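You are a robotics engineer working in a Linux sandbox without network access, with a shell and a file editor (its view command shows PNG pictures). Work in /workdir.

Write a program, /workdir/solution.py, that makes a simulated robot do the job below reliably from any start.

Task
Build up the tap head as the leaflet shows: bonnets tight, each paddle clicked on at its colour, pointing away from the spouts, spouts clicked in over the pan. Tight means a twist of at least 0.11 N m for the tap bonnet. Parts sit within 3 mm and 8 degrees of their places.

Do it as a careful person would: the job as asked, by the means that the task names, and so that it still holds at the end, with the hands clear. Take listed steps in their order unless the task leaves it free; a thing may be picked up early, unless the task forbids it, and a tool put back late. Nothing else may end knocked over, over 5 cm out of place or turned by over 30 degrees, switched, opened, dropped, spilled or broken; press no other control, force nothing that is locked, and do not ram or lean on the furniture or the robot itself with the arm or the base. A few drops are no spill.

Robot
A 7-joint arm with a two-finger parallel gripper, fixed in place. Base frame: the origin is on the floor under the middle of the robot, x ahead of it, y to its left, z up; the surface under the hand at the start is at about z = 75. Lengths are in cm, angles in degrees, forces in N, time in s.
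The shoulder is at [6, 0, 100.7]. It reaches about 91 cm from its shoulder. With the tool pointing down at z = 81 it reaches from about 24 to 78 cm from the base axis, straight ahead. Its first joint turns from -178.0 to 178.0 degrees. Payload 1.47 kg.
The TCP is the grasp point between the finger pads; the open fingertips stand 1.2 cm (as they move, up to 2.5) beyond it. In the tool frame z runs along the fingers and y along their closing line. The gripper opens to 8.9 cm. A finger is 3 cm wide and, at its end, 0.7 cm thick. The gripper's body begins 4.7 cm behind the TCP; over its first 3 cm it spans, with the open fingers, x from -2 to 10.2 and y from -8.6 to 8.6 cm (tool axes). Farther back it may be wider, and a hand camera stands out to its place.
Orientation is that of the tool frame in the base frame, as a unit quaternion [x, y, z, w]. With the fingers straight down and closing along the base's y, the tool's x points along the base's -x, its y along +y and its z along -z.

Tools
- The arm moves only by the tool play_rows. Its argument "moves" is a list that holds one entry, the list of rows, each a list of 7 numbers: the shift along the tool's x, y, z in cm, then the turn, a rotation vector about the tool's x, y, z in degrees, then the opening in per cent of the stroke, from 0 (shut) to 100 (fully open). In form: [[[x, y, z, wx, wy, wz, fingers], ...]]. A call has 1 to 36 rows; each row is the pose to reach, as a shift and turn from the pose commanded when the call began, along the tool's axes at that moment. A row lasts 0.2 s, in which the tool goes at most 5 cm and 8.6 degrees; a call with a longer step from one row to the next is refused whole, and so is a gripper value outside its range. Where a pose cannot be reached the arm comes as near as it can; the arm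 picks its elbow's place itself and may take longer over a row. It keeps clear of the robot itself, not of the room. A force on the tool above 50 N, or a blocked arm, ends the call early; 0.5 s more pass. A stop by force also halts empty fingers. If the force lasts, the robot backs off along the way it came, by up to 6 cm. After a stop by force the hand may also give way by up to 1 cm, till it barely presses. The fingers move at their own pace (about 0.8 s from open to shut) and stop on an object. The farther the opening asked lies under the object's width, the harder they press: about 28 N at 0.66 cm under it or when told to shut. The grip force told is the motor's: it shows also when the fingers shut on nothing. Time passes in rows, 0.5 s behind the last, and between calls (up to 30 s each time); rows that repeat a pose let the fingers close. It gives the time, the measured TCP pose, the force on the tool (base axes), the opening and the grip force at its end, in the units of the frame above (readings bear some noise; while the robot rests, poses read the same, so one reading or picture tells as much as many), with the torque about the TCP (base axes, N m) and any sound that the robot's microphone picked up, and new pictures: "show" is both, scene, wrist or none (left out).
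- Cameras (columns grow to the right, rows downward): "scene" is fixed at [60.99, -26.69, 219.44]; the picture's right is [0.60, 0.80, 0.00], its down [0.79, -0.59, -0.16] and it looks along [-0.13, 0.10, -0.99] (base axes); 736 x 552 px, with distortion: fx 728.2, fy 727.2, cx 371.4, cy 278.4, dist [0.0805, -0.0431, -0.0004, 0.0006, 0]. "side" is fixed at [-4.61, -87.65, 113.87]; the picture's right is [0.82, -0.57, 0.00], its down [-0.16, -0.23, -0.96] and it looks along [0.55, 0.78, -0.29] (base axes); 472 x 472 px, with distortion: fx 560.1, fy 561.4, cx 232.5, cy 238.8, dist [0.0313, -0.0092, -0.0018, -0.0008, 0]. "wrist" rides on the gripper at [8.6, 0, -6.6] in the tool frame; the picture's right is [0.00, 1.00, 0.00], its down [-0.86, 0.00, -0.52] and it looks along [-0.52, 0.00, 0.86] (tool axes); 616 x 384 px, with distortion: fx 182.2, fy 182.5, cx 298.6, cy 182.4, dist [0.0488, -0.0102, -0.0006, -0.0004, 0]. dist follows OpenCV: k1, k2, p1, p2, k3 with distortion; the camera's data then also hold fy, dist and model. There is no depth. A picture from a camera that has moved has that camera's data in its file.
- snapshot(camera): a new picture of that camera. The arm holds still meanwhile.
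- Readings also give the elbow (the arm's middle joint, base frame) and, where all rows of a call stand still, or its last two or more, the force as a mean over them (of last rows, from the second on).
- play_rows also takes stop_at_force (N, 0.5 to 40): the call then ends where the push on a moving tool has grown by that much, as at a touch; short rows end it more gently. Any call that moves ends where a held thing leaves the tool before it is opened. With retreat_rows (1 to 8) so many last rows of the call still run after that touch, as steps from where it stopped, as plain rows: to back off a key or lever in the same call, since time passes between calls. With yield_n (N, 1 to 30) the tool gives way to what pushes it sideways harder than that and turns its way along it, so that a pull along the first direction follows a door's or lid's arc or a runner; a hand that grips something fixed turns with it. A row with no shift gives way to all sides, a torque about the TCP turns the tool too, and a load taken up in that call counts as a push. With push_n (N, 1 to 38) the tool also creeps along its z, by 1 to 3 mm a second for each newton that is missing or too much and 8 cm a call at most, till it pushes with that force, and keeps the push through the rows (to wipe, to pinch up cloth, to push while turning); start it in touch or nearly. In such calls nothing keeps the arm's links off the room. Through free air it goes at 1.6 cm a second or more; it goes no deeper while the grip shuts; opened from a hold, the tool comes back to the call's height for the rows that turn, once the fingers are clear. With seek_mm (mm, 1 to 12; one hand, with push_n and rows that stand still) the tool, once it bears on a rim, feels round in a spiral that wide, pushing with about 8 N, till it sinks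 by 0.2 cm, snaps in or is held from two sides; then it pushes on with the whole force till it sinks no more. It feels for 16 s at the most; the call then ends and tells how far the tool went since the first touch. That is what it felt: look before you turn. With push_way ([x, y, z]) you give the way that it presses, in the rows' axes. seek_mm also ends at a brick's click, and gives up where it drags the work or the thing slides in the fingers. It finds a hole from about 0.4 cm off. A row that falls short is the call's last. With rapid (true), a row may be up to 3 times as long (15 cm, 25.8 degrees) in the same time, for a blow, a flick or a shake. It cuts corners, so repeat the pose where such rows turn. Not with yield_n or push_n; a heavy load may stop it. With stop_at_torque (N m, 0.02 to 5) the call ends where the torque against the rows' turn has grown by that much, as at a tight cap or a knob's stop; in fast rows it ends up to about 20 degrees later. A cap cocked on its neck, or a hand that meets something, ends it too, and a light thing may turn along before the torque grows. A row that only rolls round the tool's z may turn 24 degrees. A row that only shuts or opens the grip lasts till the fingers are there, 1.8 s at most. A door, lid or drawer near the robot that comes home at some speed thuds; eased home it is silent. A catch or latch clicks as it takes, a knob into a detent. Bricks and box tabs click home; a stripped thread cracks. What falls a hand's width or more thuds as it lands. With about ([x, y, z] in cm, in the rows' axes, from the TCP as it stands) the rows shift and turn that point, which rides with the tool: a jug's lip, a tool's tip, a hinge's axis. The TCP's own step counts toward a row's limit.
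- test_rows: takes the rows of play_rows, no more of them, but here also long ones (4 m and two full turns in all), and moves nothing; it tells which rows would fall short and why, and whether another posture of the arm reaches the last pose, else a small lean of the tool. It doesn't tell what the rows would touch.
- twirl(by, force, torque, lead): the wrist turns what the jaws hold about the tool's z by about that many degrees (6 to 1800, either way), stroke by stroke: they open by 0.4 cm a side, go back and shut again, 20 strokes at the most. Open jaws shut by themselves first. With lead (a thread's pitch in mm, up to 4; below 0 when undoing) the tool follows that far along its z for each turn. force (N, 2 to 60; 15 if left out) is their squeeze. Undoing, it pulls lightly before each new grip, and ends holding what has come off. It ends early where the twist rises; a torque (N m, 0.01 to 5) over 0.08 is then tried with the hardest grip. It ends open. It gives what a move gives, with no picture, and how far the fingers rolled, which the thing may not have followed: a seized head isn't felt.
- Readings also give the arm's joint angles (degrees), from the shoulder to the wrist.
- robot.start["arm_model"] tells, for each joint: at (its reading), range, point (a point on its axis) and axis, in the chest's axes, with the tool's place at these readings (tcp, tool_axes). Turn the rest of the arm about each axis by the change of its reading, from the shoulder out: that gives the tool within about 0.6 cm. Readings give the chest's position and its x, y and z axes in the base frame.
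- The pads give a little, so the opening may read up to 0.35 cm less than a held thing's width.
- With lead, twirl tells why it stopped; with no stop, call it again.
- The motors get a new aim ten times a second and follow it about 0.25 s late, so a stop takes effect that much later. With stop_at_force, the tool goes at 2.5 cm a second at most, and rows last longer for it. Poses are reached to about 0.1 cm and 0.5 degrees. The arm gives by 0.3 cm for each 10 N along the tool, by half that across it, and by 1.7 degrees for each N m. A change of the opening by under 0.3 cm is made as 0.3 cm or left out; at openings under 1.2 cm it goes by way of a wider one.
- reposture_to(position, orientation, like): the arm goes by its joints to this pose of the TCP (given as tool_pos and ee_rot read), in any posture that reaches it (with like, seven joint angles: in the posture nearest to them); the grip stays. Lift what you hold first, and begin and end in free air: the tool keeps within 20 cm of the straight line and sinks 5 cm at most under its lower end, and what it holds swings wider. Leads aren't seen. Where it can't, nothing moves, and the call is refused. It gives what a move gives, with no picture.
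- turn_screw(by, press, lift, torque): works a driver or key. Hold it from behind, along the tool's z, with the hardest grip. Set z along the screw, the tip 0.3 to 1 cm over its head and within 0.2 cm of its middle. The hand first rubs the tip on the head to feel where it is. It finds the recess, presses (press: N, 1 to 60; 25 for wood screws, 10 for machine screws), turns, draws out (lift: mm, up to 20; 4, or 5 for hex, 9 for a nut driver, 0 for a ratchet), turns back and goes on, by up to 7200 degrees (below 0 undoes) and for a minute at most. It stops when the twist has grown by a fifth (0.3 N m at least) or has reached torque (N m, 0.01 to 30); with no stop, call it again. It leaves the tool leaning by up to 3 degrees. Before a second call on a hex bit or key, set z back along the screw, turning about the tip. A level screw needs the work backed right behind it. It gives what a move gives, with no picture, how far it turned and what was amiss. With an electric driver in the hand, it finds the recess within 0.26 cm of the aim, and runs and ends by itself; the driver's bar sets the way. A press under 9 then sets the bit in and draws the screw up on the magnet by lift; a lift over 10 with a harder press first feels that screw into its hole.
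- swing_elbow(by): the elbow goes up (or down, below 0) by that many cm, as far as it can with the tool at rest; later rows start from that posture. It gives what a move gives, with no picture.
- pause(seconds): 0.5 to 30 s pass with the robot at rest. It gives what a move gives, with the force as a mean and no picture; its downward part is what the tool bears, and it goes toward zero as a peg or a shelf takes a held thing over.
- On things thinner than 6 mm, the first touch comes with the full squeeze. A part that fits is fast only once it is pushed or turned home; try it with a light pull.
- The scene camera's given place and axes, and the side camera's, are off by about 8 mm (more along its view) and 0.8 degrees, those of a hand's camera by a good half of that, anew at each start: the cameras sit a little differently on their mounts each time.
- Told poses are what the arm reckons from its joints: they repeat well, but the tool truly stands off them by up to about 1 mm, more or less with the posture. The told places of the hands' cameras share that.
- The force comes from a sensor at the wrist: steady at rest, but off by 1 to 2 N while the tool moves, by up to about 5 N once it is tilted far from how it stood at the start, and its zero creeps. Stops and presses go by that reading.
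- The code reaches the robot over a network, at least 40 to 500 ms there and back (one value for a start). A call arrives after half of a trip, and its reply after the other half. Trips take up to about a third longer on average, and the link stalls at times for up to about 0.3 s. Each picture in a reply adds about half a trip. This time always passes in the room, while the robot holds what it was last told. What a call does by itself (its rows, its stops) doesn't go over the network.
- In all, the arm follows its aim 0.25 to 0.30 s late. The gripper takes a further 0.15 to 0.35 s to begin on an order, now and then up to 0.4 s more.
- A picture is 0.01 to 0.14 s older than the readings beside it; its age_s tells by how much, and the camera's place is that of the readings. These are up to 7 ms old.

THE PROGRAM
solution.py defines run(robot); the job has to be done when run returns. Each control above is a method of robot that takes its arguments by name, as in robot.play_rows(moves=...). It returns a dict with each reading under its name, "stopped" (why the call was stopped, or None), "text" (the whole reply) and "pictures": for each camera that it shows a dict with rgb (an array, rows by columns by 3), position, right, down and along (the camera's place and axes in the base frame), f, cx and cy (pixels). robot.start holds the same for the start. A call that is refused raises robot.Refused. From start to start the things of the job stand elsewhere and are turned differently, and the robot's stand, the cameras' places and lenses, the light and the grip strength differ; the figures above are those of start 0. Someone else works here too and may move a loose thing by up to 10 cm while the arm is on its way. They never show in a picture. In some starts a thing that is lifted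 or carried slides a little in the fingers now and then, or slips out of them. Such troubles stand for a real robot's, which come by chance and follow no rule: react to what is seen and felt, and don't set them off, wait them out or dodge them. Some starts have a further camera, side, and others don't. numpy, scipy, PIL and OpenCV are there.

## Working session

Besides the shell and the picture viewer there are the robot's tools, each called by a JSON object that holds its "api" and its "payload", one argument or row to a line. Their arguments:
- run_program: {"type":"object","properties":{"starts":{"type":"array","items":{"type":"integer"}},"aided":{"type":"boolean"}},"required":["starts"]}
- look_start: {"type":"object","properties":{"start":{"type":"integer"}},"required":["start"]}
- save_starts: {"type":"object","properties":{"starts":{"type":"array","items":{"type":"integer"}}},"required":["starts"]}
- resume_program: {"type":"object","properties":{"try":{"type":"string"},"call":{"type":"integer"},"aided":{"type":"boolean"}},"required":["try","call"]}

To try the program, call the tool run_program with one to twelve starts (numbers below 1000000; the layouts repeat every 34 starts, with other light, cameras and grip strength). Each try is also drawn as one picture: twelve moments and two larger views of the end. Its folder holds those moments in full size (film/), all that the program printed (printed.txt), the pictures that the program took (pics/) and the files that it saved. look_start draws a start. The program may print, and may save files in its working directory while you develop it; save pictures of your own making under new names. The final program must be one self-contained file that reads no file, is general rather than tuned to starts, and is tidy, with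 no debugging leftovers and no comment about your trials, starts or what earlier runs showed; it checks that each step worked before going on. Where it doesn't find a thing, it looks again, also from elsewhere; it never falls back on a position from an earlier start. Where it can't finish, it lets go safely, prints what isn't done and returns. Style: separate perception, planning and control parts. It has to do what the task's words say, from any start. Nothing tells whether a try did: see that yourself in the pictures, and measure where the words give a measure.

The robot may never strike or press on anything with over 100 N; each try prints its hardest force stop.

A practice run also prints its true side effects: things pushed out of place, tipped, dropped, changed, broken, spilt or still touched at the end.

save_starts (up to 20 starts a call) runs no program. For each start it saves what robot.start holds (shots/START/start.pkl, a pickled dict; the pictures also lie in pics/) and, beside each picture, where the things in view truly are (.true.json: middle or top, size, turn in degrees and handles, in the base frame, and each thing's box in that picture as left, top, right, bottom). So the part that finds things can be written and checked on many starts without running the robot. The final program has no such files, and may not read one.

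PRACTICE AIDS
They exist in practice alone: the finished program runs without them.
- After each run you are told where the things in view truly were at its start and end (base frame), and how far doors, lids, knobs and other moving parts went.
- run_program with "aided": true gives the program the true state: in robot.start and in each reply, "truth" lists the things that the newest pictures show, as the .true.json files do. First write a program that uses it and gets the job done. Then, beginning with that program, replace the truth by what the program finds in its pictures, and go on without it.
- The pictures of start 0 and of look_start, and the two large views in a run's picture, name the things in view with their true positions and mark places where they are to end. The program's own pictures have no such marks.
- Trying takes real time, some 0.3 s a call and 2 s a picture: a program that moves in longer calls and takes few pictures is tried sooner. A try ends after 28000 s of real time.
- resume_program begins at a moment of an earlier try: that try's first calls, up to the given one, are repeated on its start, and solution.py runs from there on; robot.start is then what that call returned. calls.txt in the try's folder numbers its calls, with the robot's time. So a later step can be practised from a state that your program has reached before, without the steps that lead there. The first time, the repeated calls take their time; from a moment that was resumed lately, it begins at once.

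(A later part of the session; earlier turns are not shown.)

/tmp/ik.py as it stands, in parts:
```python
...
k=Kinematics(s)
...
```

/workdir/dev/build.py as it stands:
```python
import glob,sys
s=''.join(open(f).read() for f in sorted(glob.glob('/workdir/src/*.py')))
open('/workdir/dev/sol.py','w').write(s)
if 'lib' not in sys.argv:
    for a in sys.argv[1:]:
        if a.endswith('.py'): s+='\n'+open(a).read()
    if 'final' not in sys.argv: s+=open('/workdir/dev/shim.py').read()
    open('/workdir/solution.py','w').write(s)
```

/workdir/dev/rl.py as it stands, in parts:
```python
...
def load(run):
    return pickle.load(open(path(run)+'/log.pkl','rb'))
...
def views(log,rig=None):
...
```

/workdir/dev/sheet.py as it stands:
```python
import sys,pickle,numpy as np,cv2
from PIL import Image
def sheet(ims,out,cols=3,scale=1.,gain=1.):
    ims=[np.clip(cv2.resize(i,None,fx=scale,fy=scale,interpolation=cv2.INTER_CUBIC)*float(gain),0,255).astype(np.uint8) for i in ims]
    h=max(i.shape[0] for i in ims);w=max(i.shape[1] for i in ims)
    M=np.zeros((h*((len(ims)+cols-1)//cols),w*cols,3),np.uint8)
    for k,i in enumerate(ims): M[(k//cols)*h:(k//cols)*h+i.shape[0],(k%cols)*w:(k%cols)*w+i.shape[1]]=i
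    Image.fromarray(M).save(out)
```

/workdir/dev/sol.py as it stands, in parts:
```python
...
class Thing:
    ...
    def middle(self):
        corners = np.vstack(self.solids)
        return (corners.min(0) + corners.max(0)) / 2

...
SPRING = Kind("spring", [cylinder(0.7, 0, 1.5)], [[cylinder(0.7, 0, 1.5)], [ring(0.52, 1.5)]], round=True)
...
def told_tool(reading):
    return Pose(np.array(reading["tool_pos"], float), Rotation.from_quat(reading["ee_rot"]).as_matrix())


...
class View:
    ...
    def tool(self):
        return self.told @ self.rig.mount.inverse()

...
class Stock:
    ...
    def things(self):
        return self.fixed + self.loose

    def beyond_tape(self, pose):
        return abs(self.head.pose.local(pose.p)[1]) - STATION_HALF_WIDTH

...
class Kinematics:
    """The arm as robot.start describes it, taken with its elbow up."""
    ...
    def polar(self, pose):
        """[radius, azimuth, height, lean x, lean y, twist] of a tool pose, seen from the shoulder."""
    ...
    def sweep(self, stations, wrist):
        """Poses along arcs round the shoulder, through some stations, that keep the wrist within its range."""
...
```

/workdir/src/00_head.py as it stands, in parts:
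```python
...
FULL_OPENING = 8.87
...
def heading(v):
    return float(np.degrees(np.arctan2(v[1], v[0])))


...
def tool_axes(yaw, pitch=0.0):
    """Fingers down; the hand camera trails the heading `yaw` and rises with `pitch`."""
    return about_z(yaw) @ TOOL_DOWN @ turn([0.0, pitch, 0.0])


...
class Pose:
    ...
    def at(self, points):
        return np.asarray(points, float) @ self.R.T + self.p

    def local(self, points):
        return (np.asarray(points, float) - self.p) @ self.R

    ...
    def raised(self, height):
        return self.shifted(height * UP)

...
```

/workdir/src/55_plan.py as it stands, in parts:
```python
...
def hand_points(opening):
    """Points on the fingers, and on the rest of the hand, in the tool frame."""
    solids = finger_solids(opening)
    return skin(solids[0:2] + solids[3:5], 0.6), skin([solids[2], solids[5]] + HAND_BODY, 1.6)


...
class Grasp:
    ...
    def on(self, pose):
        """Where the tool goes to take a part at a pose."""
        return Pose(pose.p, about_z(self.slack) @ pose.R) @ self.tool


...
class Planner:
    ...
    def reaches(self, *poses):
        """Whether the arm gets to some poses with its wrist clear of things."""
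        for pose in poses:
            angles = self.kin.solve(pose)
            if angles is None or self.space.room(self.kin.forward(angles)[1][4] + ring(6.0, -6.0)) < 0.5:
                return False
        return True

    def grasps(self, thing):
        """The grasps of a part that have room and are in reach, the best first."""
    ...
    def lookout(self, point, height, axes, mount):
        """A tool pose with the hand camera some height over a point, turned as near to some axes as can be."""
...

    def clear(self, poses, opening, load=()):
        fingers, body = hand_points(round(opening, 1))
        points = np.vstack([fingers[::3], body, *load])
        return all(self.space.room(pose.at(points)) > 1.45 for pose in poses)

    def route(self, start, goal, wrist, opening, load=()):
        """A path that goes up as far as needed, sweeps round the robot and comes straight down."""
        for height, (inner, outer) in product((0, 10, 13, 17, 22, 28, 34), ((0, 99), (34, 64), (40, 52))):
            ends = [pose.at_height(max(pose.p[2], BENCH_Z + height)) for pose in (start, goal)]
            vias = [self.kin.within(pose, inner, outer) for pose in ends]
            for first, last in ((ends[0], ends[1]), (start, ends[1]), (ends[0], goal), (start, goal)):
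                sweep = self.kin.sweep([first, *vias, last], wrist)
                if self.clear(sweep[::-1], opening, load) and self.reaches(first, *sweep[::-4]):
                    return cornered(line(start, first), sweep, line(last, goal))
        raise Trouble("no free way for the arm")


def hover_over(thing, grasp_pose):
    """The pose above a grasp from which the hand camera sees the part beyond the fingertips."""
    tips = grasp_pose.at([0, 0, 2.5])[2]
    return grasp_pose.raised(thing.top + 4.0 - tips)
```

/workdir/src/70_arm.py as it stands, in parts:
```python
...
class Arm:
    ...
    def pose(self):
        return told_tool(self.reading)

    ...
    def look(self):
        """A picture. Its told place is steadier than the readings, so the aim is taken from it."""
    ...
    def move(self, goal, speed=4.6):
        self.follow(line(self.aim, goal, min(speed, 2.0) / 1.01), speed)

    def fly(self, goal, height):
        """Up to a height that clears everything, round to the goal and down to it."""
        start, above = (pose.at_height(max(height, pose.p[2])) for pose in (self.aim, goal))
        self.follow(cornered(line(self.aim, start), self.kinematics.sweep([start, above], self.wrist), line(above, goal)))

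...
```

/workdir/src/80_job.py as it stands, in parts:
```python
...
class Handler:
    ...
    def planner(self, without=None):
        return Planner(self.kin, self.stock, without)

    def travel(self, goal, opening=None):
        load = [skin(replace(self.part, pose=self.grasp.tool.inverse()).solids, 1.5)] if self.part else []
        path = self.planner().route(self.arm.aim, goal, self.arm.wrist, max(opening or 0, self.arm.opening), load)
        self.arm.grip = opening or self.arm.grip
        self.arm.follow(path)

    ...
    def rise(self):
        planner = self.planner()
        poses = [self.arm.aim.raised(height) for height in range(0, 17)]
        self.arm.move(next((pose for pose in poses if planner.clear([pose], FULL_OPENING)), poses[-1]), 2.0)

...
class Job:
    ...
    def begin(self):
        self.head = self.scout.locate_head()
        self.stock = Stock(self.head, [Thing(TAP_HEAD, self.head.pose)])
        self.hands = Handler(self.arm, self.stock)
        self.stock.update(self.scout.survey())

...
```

```bash
cd /workdir
cut -c1-150 runs/016_start0/out.txt | grep -v "seen" | tail -75
```

```text
[38] clearing the pocket
[45]   took spring 1.44 16.6 [ 42. -19.  79.   0.  -0. 200.] -2.7
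[54] the pan
[61]   took pan 5.6 27.5 [ 27.  26.  78.   0.  -0. 249.] 15.2
[69]   down True 1.63
[70]   seek [-0.13  0.01  0.64] stopped in row 4: it sank and bears again, or is held from t
[71]   down True 0.63
[72]   seek [-0.03 -0.15  0.03] stopped in row 4: it sank and bears again, or is held from t
[75] the grille
[82]   took grille 0.61 27.3 [ 41. -44.  79.   0.  -0. 194.] 2.8
[89]   down True 0.0
[91] the red valve's plunger
[98]   took plunger 0.55 27.2 [ 69.  16.  80.   0.  -0. 281.] 30.3
[105]   down True -0.01
[107] the yellow valve's plunger
[114]   took plunger 0.55 27.6 [ 65.  23.  80.   0.  -0. 183.] 20.4
[121]   down True 0.03
[123] the blue valve's plunger
[130]   took plunger 0.55 27.5 [ 64.  30.  80.   0.  -0. 177.] 23.0
[137]   down True -0.01
[139] the red valve's spring
[146]   took spring 1.37 18.0 [ 57.   3.  78.   0.  -0. 167.] 11.6
[153]   down False -0.14
[155] the yellow valve's spring
[162]   took spring 1.48 15.8 [ 46.  34.  78.   0.  -0. 166.] 28.7
[169]   down True -0.12
[171] the blue valve's spring
[176] TROUBLE the spring is not where it was
[204]   took spring 1.37 18.3 [ 44.  46.  78.   0.  -0. 184.] 30.3
[211]   down True 2.74
[212]   seek [ 0.36 -0.02  2.7 ] None
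[213]   down True 2.65
[214]   seek [ 0.14 -0.26 -0.12] stopped in row 4: it sank and bears again, or is held from t
[216] the red valve's bonnet
[223]   took bonnet 3.19 27.3 [ 50.  30.  78.   0.  -0. 179.] 21.9
[230]   down True 0.03
[238]   rolled 200 None [ 0.11 -0.1  -0.12] [1.9, -1.5, 4.6]
[239]   twirled 873.0 the twist at the wrist rose to the torque asked for [ 0.12 -0.08 -0.56]
[240] the yellow valve's bonnet
[247]   took bonnet 3.15 27.3 [ 62.  19.  78.   0.  -0. 184.] 7.5
[254]   down True 0.05
[262]   rolled 200 None [ 0.04 -0.08 -0.06] [-0.8, -2.2, 4.0]
[263]   twirled 877.0 the twist at the wrist rose to the torque asked for [ 0.02 -0.01 -0.48]
[264] the blue valve's bonnet
[271]   took bonnet 3.19 27.2 [ 57.  31.  78.   0.  -0. 181.] 2.3
[278]   down True 0.24
[286]   rolled 200 None [ 0.01 -0.09 -0.12] [-1.8, 0.4, 4.0]
[287]   twirled 878.0 the twist at the wrist rose to the torque asked for [ 0.01 -0.05 -0.48]
[288] the red paddle
[297]   took red paddle 2.17 27.6 [ 62. -51.  78.   0.  -0.  56.] -13.0
[305]   down True 0.17
[311]   top 0.17
[312]   pressed ['heard: snap'] [ 0.04 -0.01  0.03] [-1.0, 0.4, 31.5] None
[313] the yellow paddle
[314] TROUBLE the arm fell short of a pose
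[344]   took yellow paddle 2.17 27.7 [ 54. -43.  78.   7.  -9.  39.] -17.6
[351]   down True 0.18
[358]   top 0.16
[359]   pressed ['heard: snap'] [-0.01 -0.02  0.03] [-1.7, 0.5, 32.0] None
[360] the blue paddle
[361] TROUBLE the arm fell short of a pose
[389]   took blue paddle 2.17 27.0 [ 65. -34.  78.   1.  12. 177.] -16.1
[396]   down True 0.11
[402]   top 0.17
[403]   pressed ['heard: snap'] [ 0.03 -0.06  0.  ] [-0.8, 0.1, 31.4] None
[404] the red valve's spout
[405] TROUBLE the arm fell short of a pose
```

View /workdir/runs/016_start1/film.png

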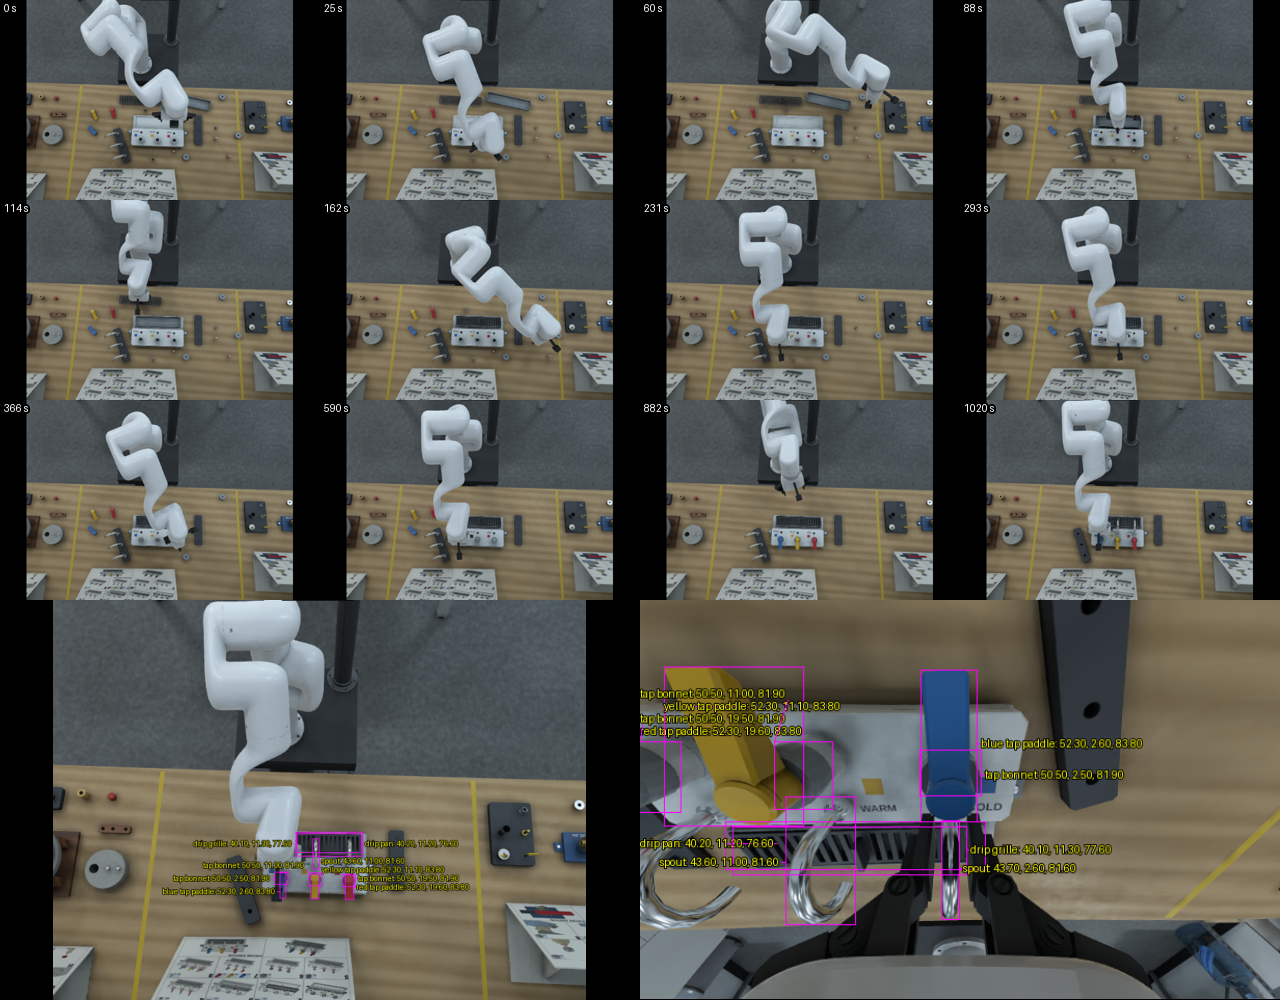

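```bash
cd /workdir; cat > dev/show.py <<'E'
from rl import *
import sys
log=load(sys.argv[1]); k=Kinematics(log[0][2])
for i in range(int(sys.argv[2]),min(int(sys.argv[3])+1,len(log))):
    n,kw,r,w=log[i]
    if n=='snapshot': print(i,'snap',w.split('>')[-3]); continue
    rows=kw.get('moves',[[]])[0]
    print(i,n[:5],'>'.join(w.split('>')[-5:-2]),len(rows),np.round(rows[-1],1).tolist() if rows else '',{a:b for a,b in kw.items() if a not in('moves','push_way','like')},r['tool_pos'],k.polar(told_tool(r))[3:].round().tolist(),'F',r['ft_force'],'w',r['opening'],np.round(r['joint angles']).astype(int).tolist() if len(sys.argv)>4 else '',(r['stopped'] or '')[:110],[l[:90] for l in r['text'].splitlines() if l.split(':')[0] not in r and not l.startswith('stopped')] or '')
E
dev/py dev/show.py 016_start0 310 316 j; grep -h "TROUBLE\|pressed\|twirled\|seek" runs/016_start1/out.txt | cut -c1-130
```

```text
310 snap do_all
311 play_ feel><genexpr> 16 [0.0, 0.0, 2.4, 0.1, 0.1, -0.0, 0.0] {'stop_at_force': 3.0} [55.44, 4.44, 87.28] [0.0, 0.0, 175.0] F [0.1, 0.0, 0.5] w 0.0 [-19, 13, 25, 119, -7, 50, 10] stopped in row 14: the force on the tool changed by as much as was asked; the commanded pose now lies on the r 
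312 play_ do_all>fit_paddle>press 12 [0.0, 0.0, 0.0, 0.0, 0.0, 0.0, 0.0] {'push_n': 32, 'yield_n': 2} [55.42, 4.42, 87.14] [0.0, -1.0, 175.0] F [-1.0, 0.4, 31.5] w 0.0 [-19, 13, 25, 120, -7, 49, 10]  
313 snap do_all
314 play_ inspect>travel>follow 25 [2.5, 33.2, -1.2, 12.9, 2.6, 152.9, 100.0] {} [57.3, -28.85, 86.2] [4.0, -7.0, 56.0] F [0.0, 0.0, -0.3] w 8.87 [-25, 24, -6, 105, 10, 44, 116]  
315 play_ recover>let_go>set_grip 3 [0.0, 0.0, 0.0, 0.0, 0.0, 0.0, 100.0] {} [57.28, -28.85, 86.17] [5.0, -7.0, 56.0] F [0.0, -0.1, 0.0] w 8.87 [-25, 24, -6, 105, 10, 44, 116]  
316 play_ rise>move>follow 2 [-0.1, -0.1, -1.0, 0.0, 0.0, 0.0, 100.0] {} [57.24, -28.81, 87.11] [5.0, -7.0, 56.0] F [-0.1, -0.1, 0.0] w 8.87 [-25, 23, -6, 105, 10, 45, 116]  
[53]   seek [-0.22 -0.06  0.55] stopped in row 4: it sank and bears again, or is held from t
[55]   seek [-0.05 -0.13 -0.  ] stopped in row 4: it sank and bears again, or is held from t
[73]   seek [-0.14  0.35  0.06] None
[194]   twirled 875.0 the twist at the wrist rose to the torque asked for [ 0.04  0.03 -0.46]
[218]   twirled 866.0 the twist at the wrist rose to the torque asked for [-0.02  0.08 -0.46]
[242]   twirled 865.0 the twist at the wrist rose to the torque asked for [-0.08  0.08 -0.41]
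[264]   pressed ['heard: snap'] [-0.06  0.01  0.07] [-1.7, -0.9, 32.2] None
[280]   seek [-0.09  0.09  0.2 ] stopped in row 4: it sank and bears again, or is held from t
[287]   pressed ['heard: snap'] [-0.03  0.03  0.08] [-0.6, -0.3, 31.1] None
[289] TROUBLE the arm fell short of a pose
[326]   seek [-0.04 -0.05  0.13] stopped in row 4: it sank and bears again, or is held from t
[333]   pressed ['heard: snap'] [0.05 0.02 0.07] [-0.8, -0.3, 32.5] None
[335] TROUBLE the arm fell short of a pose
[372]   seek [-0.1   0.09 -0.29] stopped in row 4: it sank and bears again, or is held from t
[373]   pressed ['heard: snap'] [-0.07  0.08 -0.41] [-2.1, -0.9, 19.1] None
[390]   seek [-0.15  0.09 -0.31] stopped in row 4: it sank and bears again, or is held from t
[391]   pressed ['heard: snap'] [-0.02  0.05 -0.45] [0.2, -0.3, 18.1] None
[408]   seek [-0.11 -0.01 -0.33] stopped in row 4: it sank and bears again, or is held from t
[409]   pressed ['heard: snap'] [-0.02  0.05 -0.48] [-0.4, 0.3, 18.1] None
```

```bash
cd /workdir; cat > dev/inhand.py <<'E'
"""in-hand truth at the pictures taken while holding (aided runs)"""
from rl import *
import sys
def held_truth(v):
    T=[t for t in v.truth or [] if np.linalg.norm(np.array(t['centre'])-v.tool.at([0,0,2.5]))<4.5]
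    return min(T,key=lambda t:np.linalg.norm(np.array(t['centre'])-v.tool.at([0,0,2.5]))) if T else None
if __name__=='__main__':
  for run in sys.argv[1:]:
    if run=='all': continue
    log=load(run); vs,rig=views(log); seq=[]
    for v in vs:
        w=v.where.split('>')[-3]
        if w in('take','carry') and 'grip_force' in log[v.i-1][2]:
            t=held_truth(v)
            first='set_grip' in log[v.i-1][3]
            if first: seq.append([])
            elif w=='take' and 'travel' in log[v.i-1][3]: continue
            if seq: seq[-1].append((v.i,t and t['name'],None if t is None else v.tool.local(t['centre']),t and t['tilt'],log[v.i-1][2]['opening']))
    for s in seq:
        P=np.array([x[2] if x[2] is not None else [9,9,9] for x in s])
        if 'all' in sys.argv or np.abs(P-P[0]).max()>.16 or np.ptp([x[3] or 0 for x in s])>3 or len(s)<3:
            print(run,s[0][0],s[0][1],' | '.join(f"{p.round(2).tolist()} t{x[3]} w{x[4]}" for p,x in zip(P,s)))
E
dev/py dev/inhand.py 016_start0 all; dev/py dev/inhand.py 016_start1; grep -h seen runs/016_start0/out.txt | awk '{print $3,$4,$5}' | tr '\n' ';' | cut -c1-1200
```

```text
spring 0.33 [-0.01;spring 0.32 [0.;pan 0.67 [-0.04;pan 0.65 [0.02;grille 0.55 [-0.15;grille 0.53 [0.07;plunger 0.57 [;plunger 0.58 [-0.;plunger 0.55 [;plunger 0.52 [;plunger 0.58 [;plunger 0.51 [-0.01;spring 0.67 [;spring 0.54 [-0.;spring 0.66 [0.09;spring 0.52 [;spring 0.31 [0.12;spring 0.14 [-0.12;spring 0.58 [0.11;spring 0.47 [0.01;bonnet 0.76 [0.;bonnet 0.6 [;bonnet 0.73 [-0.07;bonnet 0.6 [;bonnet 0.74 [0.02;bonnet 0.62 [0.;red paddle 0.83;red paddle 0.76;yellow paddle 0.87;yellow paddle 0.74;blue paddle 0.87;blue paddle 0.86;Traceback (most recent call last):
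  File "/workdir/dev/inhand.py", line 12, in <module>
    w=v.where.split('>')[-3]
      ~~~~~~~~~~~~~~~~~~^^^^
IndexError: list index out of range
Traceback (most recent call last):
  File "/workdir/dev/inhand.py", line 12, in <module>
    w=v.where.split('>')[-3]
      ~~~~~~~~~~~~~~~~~~^^^^
IndexError: list index out of range
```

```bash
cd /workdir; sed -i "s/w=v.where.split('>')\[-3\]/w=('>>>'+v.where).split('>')[-3]/" dev/inhand.py; dev/py dev/inhand.py 016_start0 all | cut -c12-; dev/py dev/inhand.py 016_start1
```

```text
(no output)
```

```bash
cd /workdir; cat > /tmp/b.py <<'E'
from rl import *
log=load('016_start0'); print([ (i,l[3][-40:],len(l[2].get('truth') or [])) for i,l in enumerate(log[58:68],58)])
E
dev/py /tmp/b.py
```

```text
[(58, 'run>run>do_all>fit_pan>bring>take>look', 16), (59, 'fit_pan>bring>take>move>follow>play>call', 16), (60, '_pan>bring>take>feel><genexpr>>play>call', 16), (61, 'll>fit_pan>bring>take>set_grip>play>call', 16), (62, 'run>run>do_all>fit_pan>bring>take>look', 16), (63, 'fit_pan>bring>take>move>follow>play>call', 16), (64, 'fit_pan>bring>take>move>follow>play>call', 16), (65, 'run>run>do_all>fit_pan>bring>take>look', 16), (66, '_pan>bring>carry>travel>follow>play>call', 16), (67, '_pan>bring>carry>travel>follow>play>call', 16)]
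```

```bash
cd /workdir; sed -i "s/w=('>>>'+v.where).split('>')\[-3\]/w=('>>>'+v.where).split('>')[-2]/" dev/inhand.py; sed -i "s/w.split('>')\[-3\]); continue/w.split('>')[-2]); continue/" dev/show.py; dev/py dev/inhand.py 016_start0 all | cut -c12-; dev/py dev/inhand.py 016_start1
```

```text
46 tap spring [-0.7, -0.06, 2.41] t0 w1.44 | [-0.67, -0.06, 2.41] t0 w1.44 | [-0.75, 0.01, 2.48] t0 w1.44
62 drip pan [-0.05, 0.04, 2.23] t0 w5.6 | [-0.08, 0.04, 2.24] t1 w5.6 | [-0.26, 0.01, 2.2] t1 w5.6
83 drip grille [0.05, -0.03, 2.75] t0 w0.61 | [0.01, -0.1, 2.7] t1 w0.61 | [0.03, -0.04, 2.74] t0 w0.61
99 tap plunger [0.13, 0.1, 2.79] t0 w0.55 | [0.12, 0.13, 2.79] t0 w0.55 | [0.04, -0.05, 2.75] t1 w0.55
115 tap plunger [0.09, -0.04, 2.8] t0 w0.55 | [0.04, -0.11, 2.77] t1 w0.55 | [0.05, -0.09, 2.8] t1 w0.55
131 tap plunger [0.05, -0.06, 2.78] t0 w0.55 | [0.02, -0.07, 2.72] t1 w0.55 | [0.09, -0.1, 2.75] t0 w0.55
147 tap spring [0.07, -0.15, 2.49] t0 w1.37 | [0.05, -0.04, 2.6] t0 w1.37 | [0.05, -0.03, 2.51] t0 w1.37
163 tap spring [0.04, -0.01, 2.48] t0 w1.48 | [-0.07, -0.02, 2.52] t0 w1.48 | [0.02, -0.07, 2.54] t0 w1.48
205 tap spring [0.08, -0.05, 2.44] t1 w1.37 | [0.04, -0.08, 2.5] t1 w1.37 | [0.06, -0.04, 2.45] t1 w1.37
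224 tap bonnet [0.11, -0.09, 1.96] t0 w3.19 | [0.08, -0.09, 1.97] t0 w3.19 | [0.11, -0.05, 1.94] t0 w3.19
248 tap bonnet [0.01, -0.11, 2.0] t0 w3.15 | [0.03, -0.05, 1.96] t0 w3.15 | [0.02, -0.07, 2.0] t0 w3.15
272 tap bonnet [0.13, -0.12, 1.96] t0 w3.19 | [0.11, -0.03, 1.9] t0 w3.19 | [0.14, -0.06, 1.9] t0 w3.19
298 red tap paddle [1.73, 0.1, 1.8] t0 w2.17 | [1.66, 0.16, 1.82] t0 w2.17 | [1.95, -0.04, 1.88] t0 w2.17
345 yellow tap paddle [-2.84, -0.1, 2.56] t0 w2.17 | [-2.88, -0.11, 2.64] t0 w2.17 | [-2.8, -0.06, 2.6] t0 w2.17
390 blue tap paddle [1.85, -0.35, 1.53] t0 w2.17 | [1.79, -0.35, 1.6] t0 w2.17 | [1.84, -0.32, 1.62] t0 w2.17
016_start1 401 spout [-2.7, -0.25, 2.98] t3 w1.0 | [-2.78, -0.22, 2.91] t4 w1.0 | [-2.87, -0.24, 2.94] t2 w1.0
```

```bash
cd /workdir; python - <<'E'
p='src/55_plan.py'; s=open(p).read()
s=s.replace('''self.clear([pose], FULL_OPENING) \\
                    and self.reaches(pose):''','''self.clear([pose], [FULL_OPENING]) \\
                    and self.reaches(pose):''')
s=s.replace('''    def clear(self, poses, opening, load=()):
        fingers, body = hand_points(round(opening, 1))
        points = np.vstack([fingers[::3], body, *load])
''','''    def clear(self, poses, openings, load=()):
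        """Whether the hand, at some openings and with the points of its load, keeps well off all things."""
        hands = [hand_points(round(opening, 1)) for opening in openings]
        points = np.vstack([fingers[::3] for fingers, _ in hands] + [hands[-1][1], *load])
''')
s=s.replace("def route(self, start, goal, wrist, opening, load=()):","def route(self, start, goal, wrist, openings, load=()):")
s=s.replace("self.clear(sweep[::-1], opening, load)","self.clear(sweep[::-1], sorted(openings), load)")
open(p,'w').write(s)
p='src/80_job.py'; s=open(p).read()
s=s.replace('''        path = self.planner().route(self.arm.aim, goal, self.arm.wrist, max(opening or 0, self.arm.opening), load)
''','''        openings = {self.arm.opening, opening or self.arm.opening}
        path = self.planner().route(self.arm.aim, goal, self.arm.wrist, openings, load)
''')
s=s.replace('''        poses = [self.arm.aim.raised(height) for height in range(0, 17)]
        self.arm.move(next((pose for pose in poses if planner.clear([pose], FULL_OPENING)), poses[-1]), 2.0)''','''        poses = [self.arm.aim.raised(height) for height in range(3, 17)]
        self.arm.move(next((pose for pose in poses if planner.clear([pose], [0.0, 4.0, FULL_OPENING])), poses[-1]), 2.0)''')
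open(p,'w').write(s)
E
cat > dev/springs.py <<'E'
def run(robot):
    job = Job(robot); job.begin(); h = job.hands; out = []
    for t in [t for t in job.stock.loose if t.kind is SPRING and job.stock.beyond_tape(t.pose) < 3]:
        try:
            grasp = next(h.planner(t).grasps(t), None)
            axes = grasp.on(t.pose).R if grasp else tool_axes(heading(t.pose.p - h.kin.shoulder) + 180, 10)
            h.travel(h.planner().lookout(np.r_[t.middle[:2], t.top], 12.3, axes, job.arm.rig.mount), FULL_OPENING)
            job.arm.look()
            print("cand", *t.pose.p.round(3), round(t.support, 3))
            if grasp:
                h.travel(hover_over(t, grasp.on(t.pose)), grasp.opening); job.arm.look()
        except Trouble as e:
            print("TROUBLE", e)
    if "side" in robot.start["pictures"]:
        c = np.array(robot.start["pictures"]["side"]["position"]); p = np.array([40., 0, 100]); a = heading(c - p)
        for yaw, g in ((a, 0.0), (a + 90, 0.0)):
            job.arm.grip = g; job.arm.fly(Pose(p, tool_axes(yaw)), 100); robot.snapshot(camera="side")
    print("done")
E
python dev/build.py dev/springs.py
```

```text
(no output)
```

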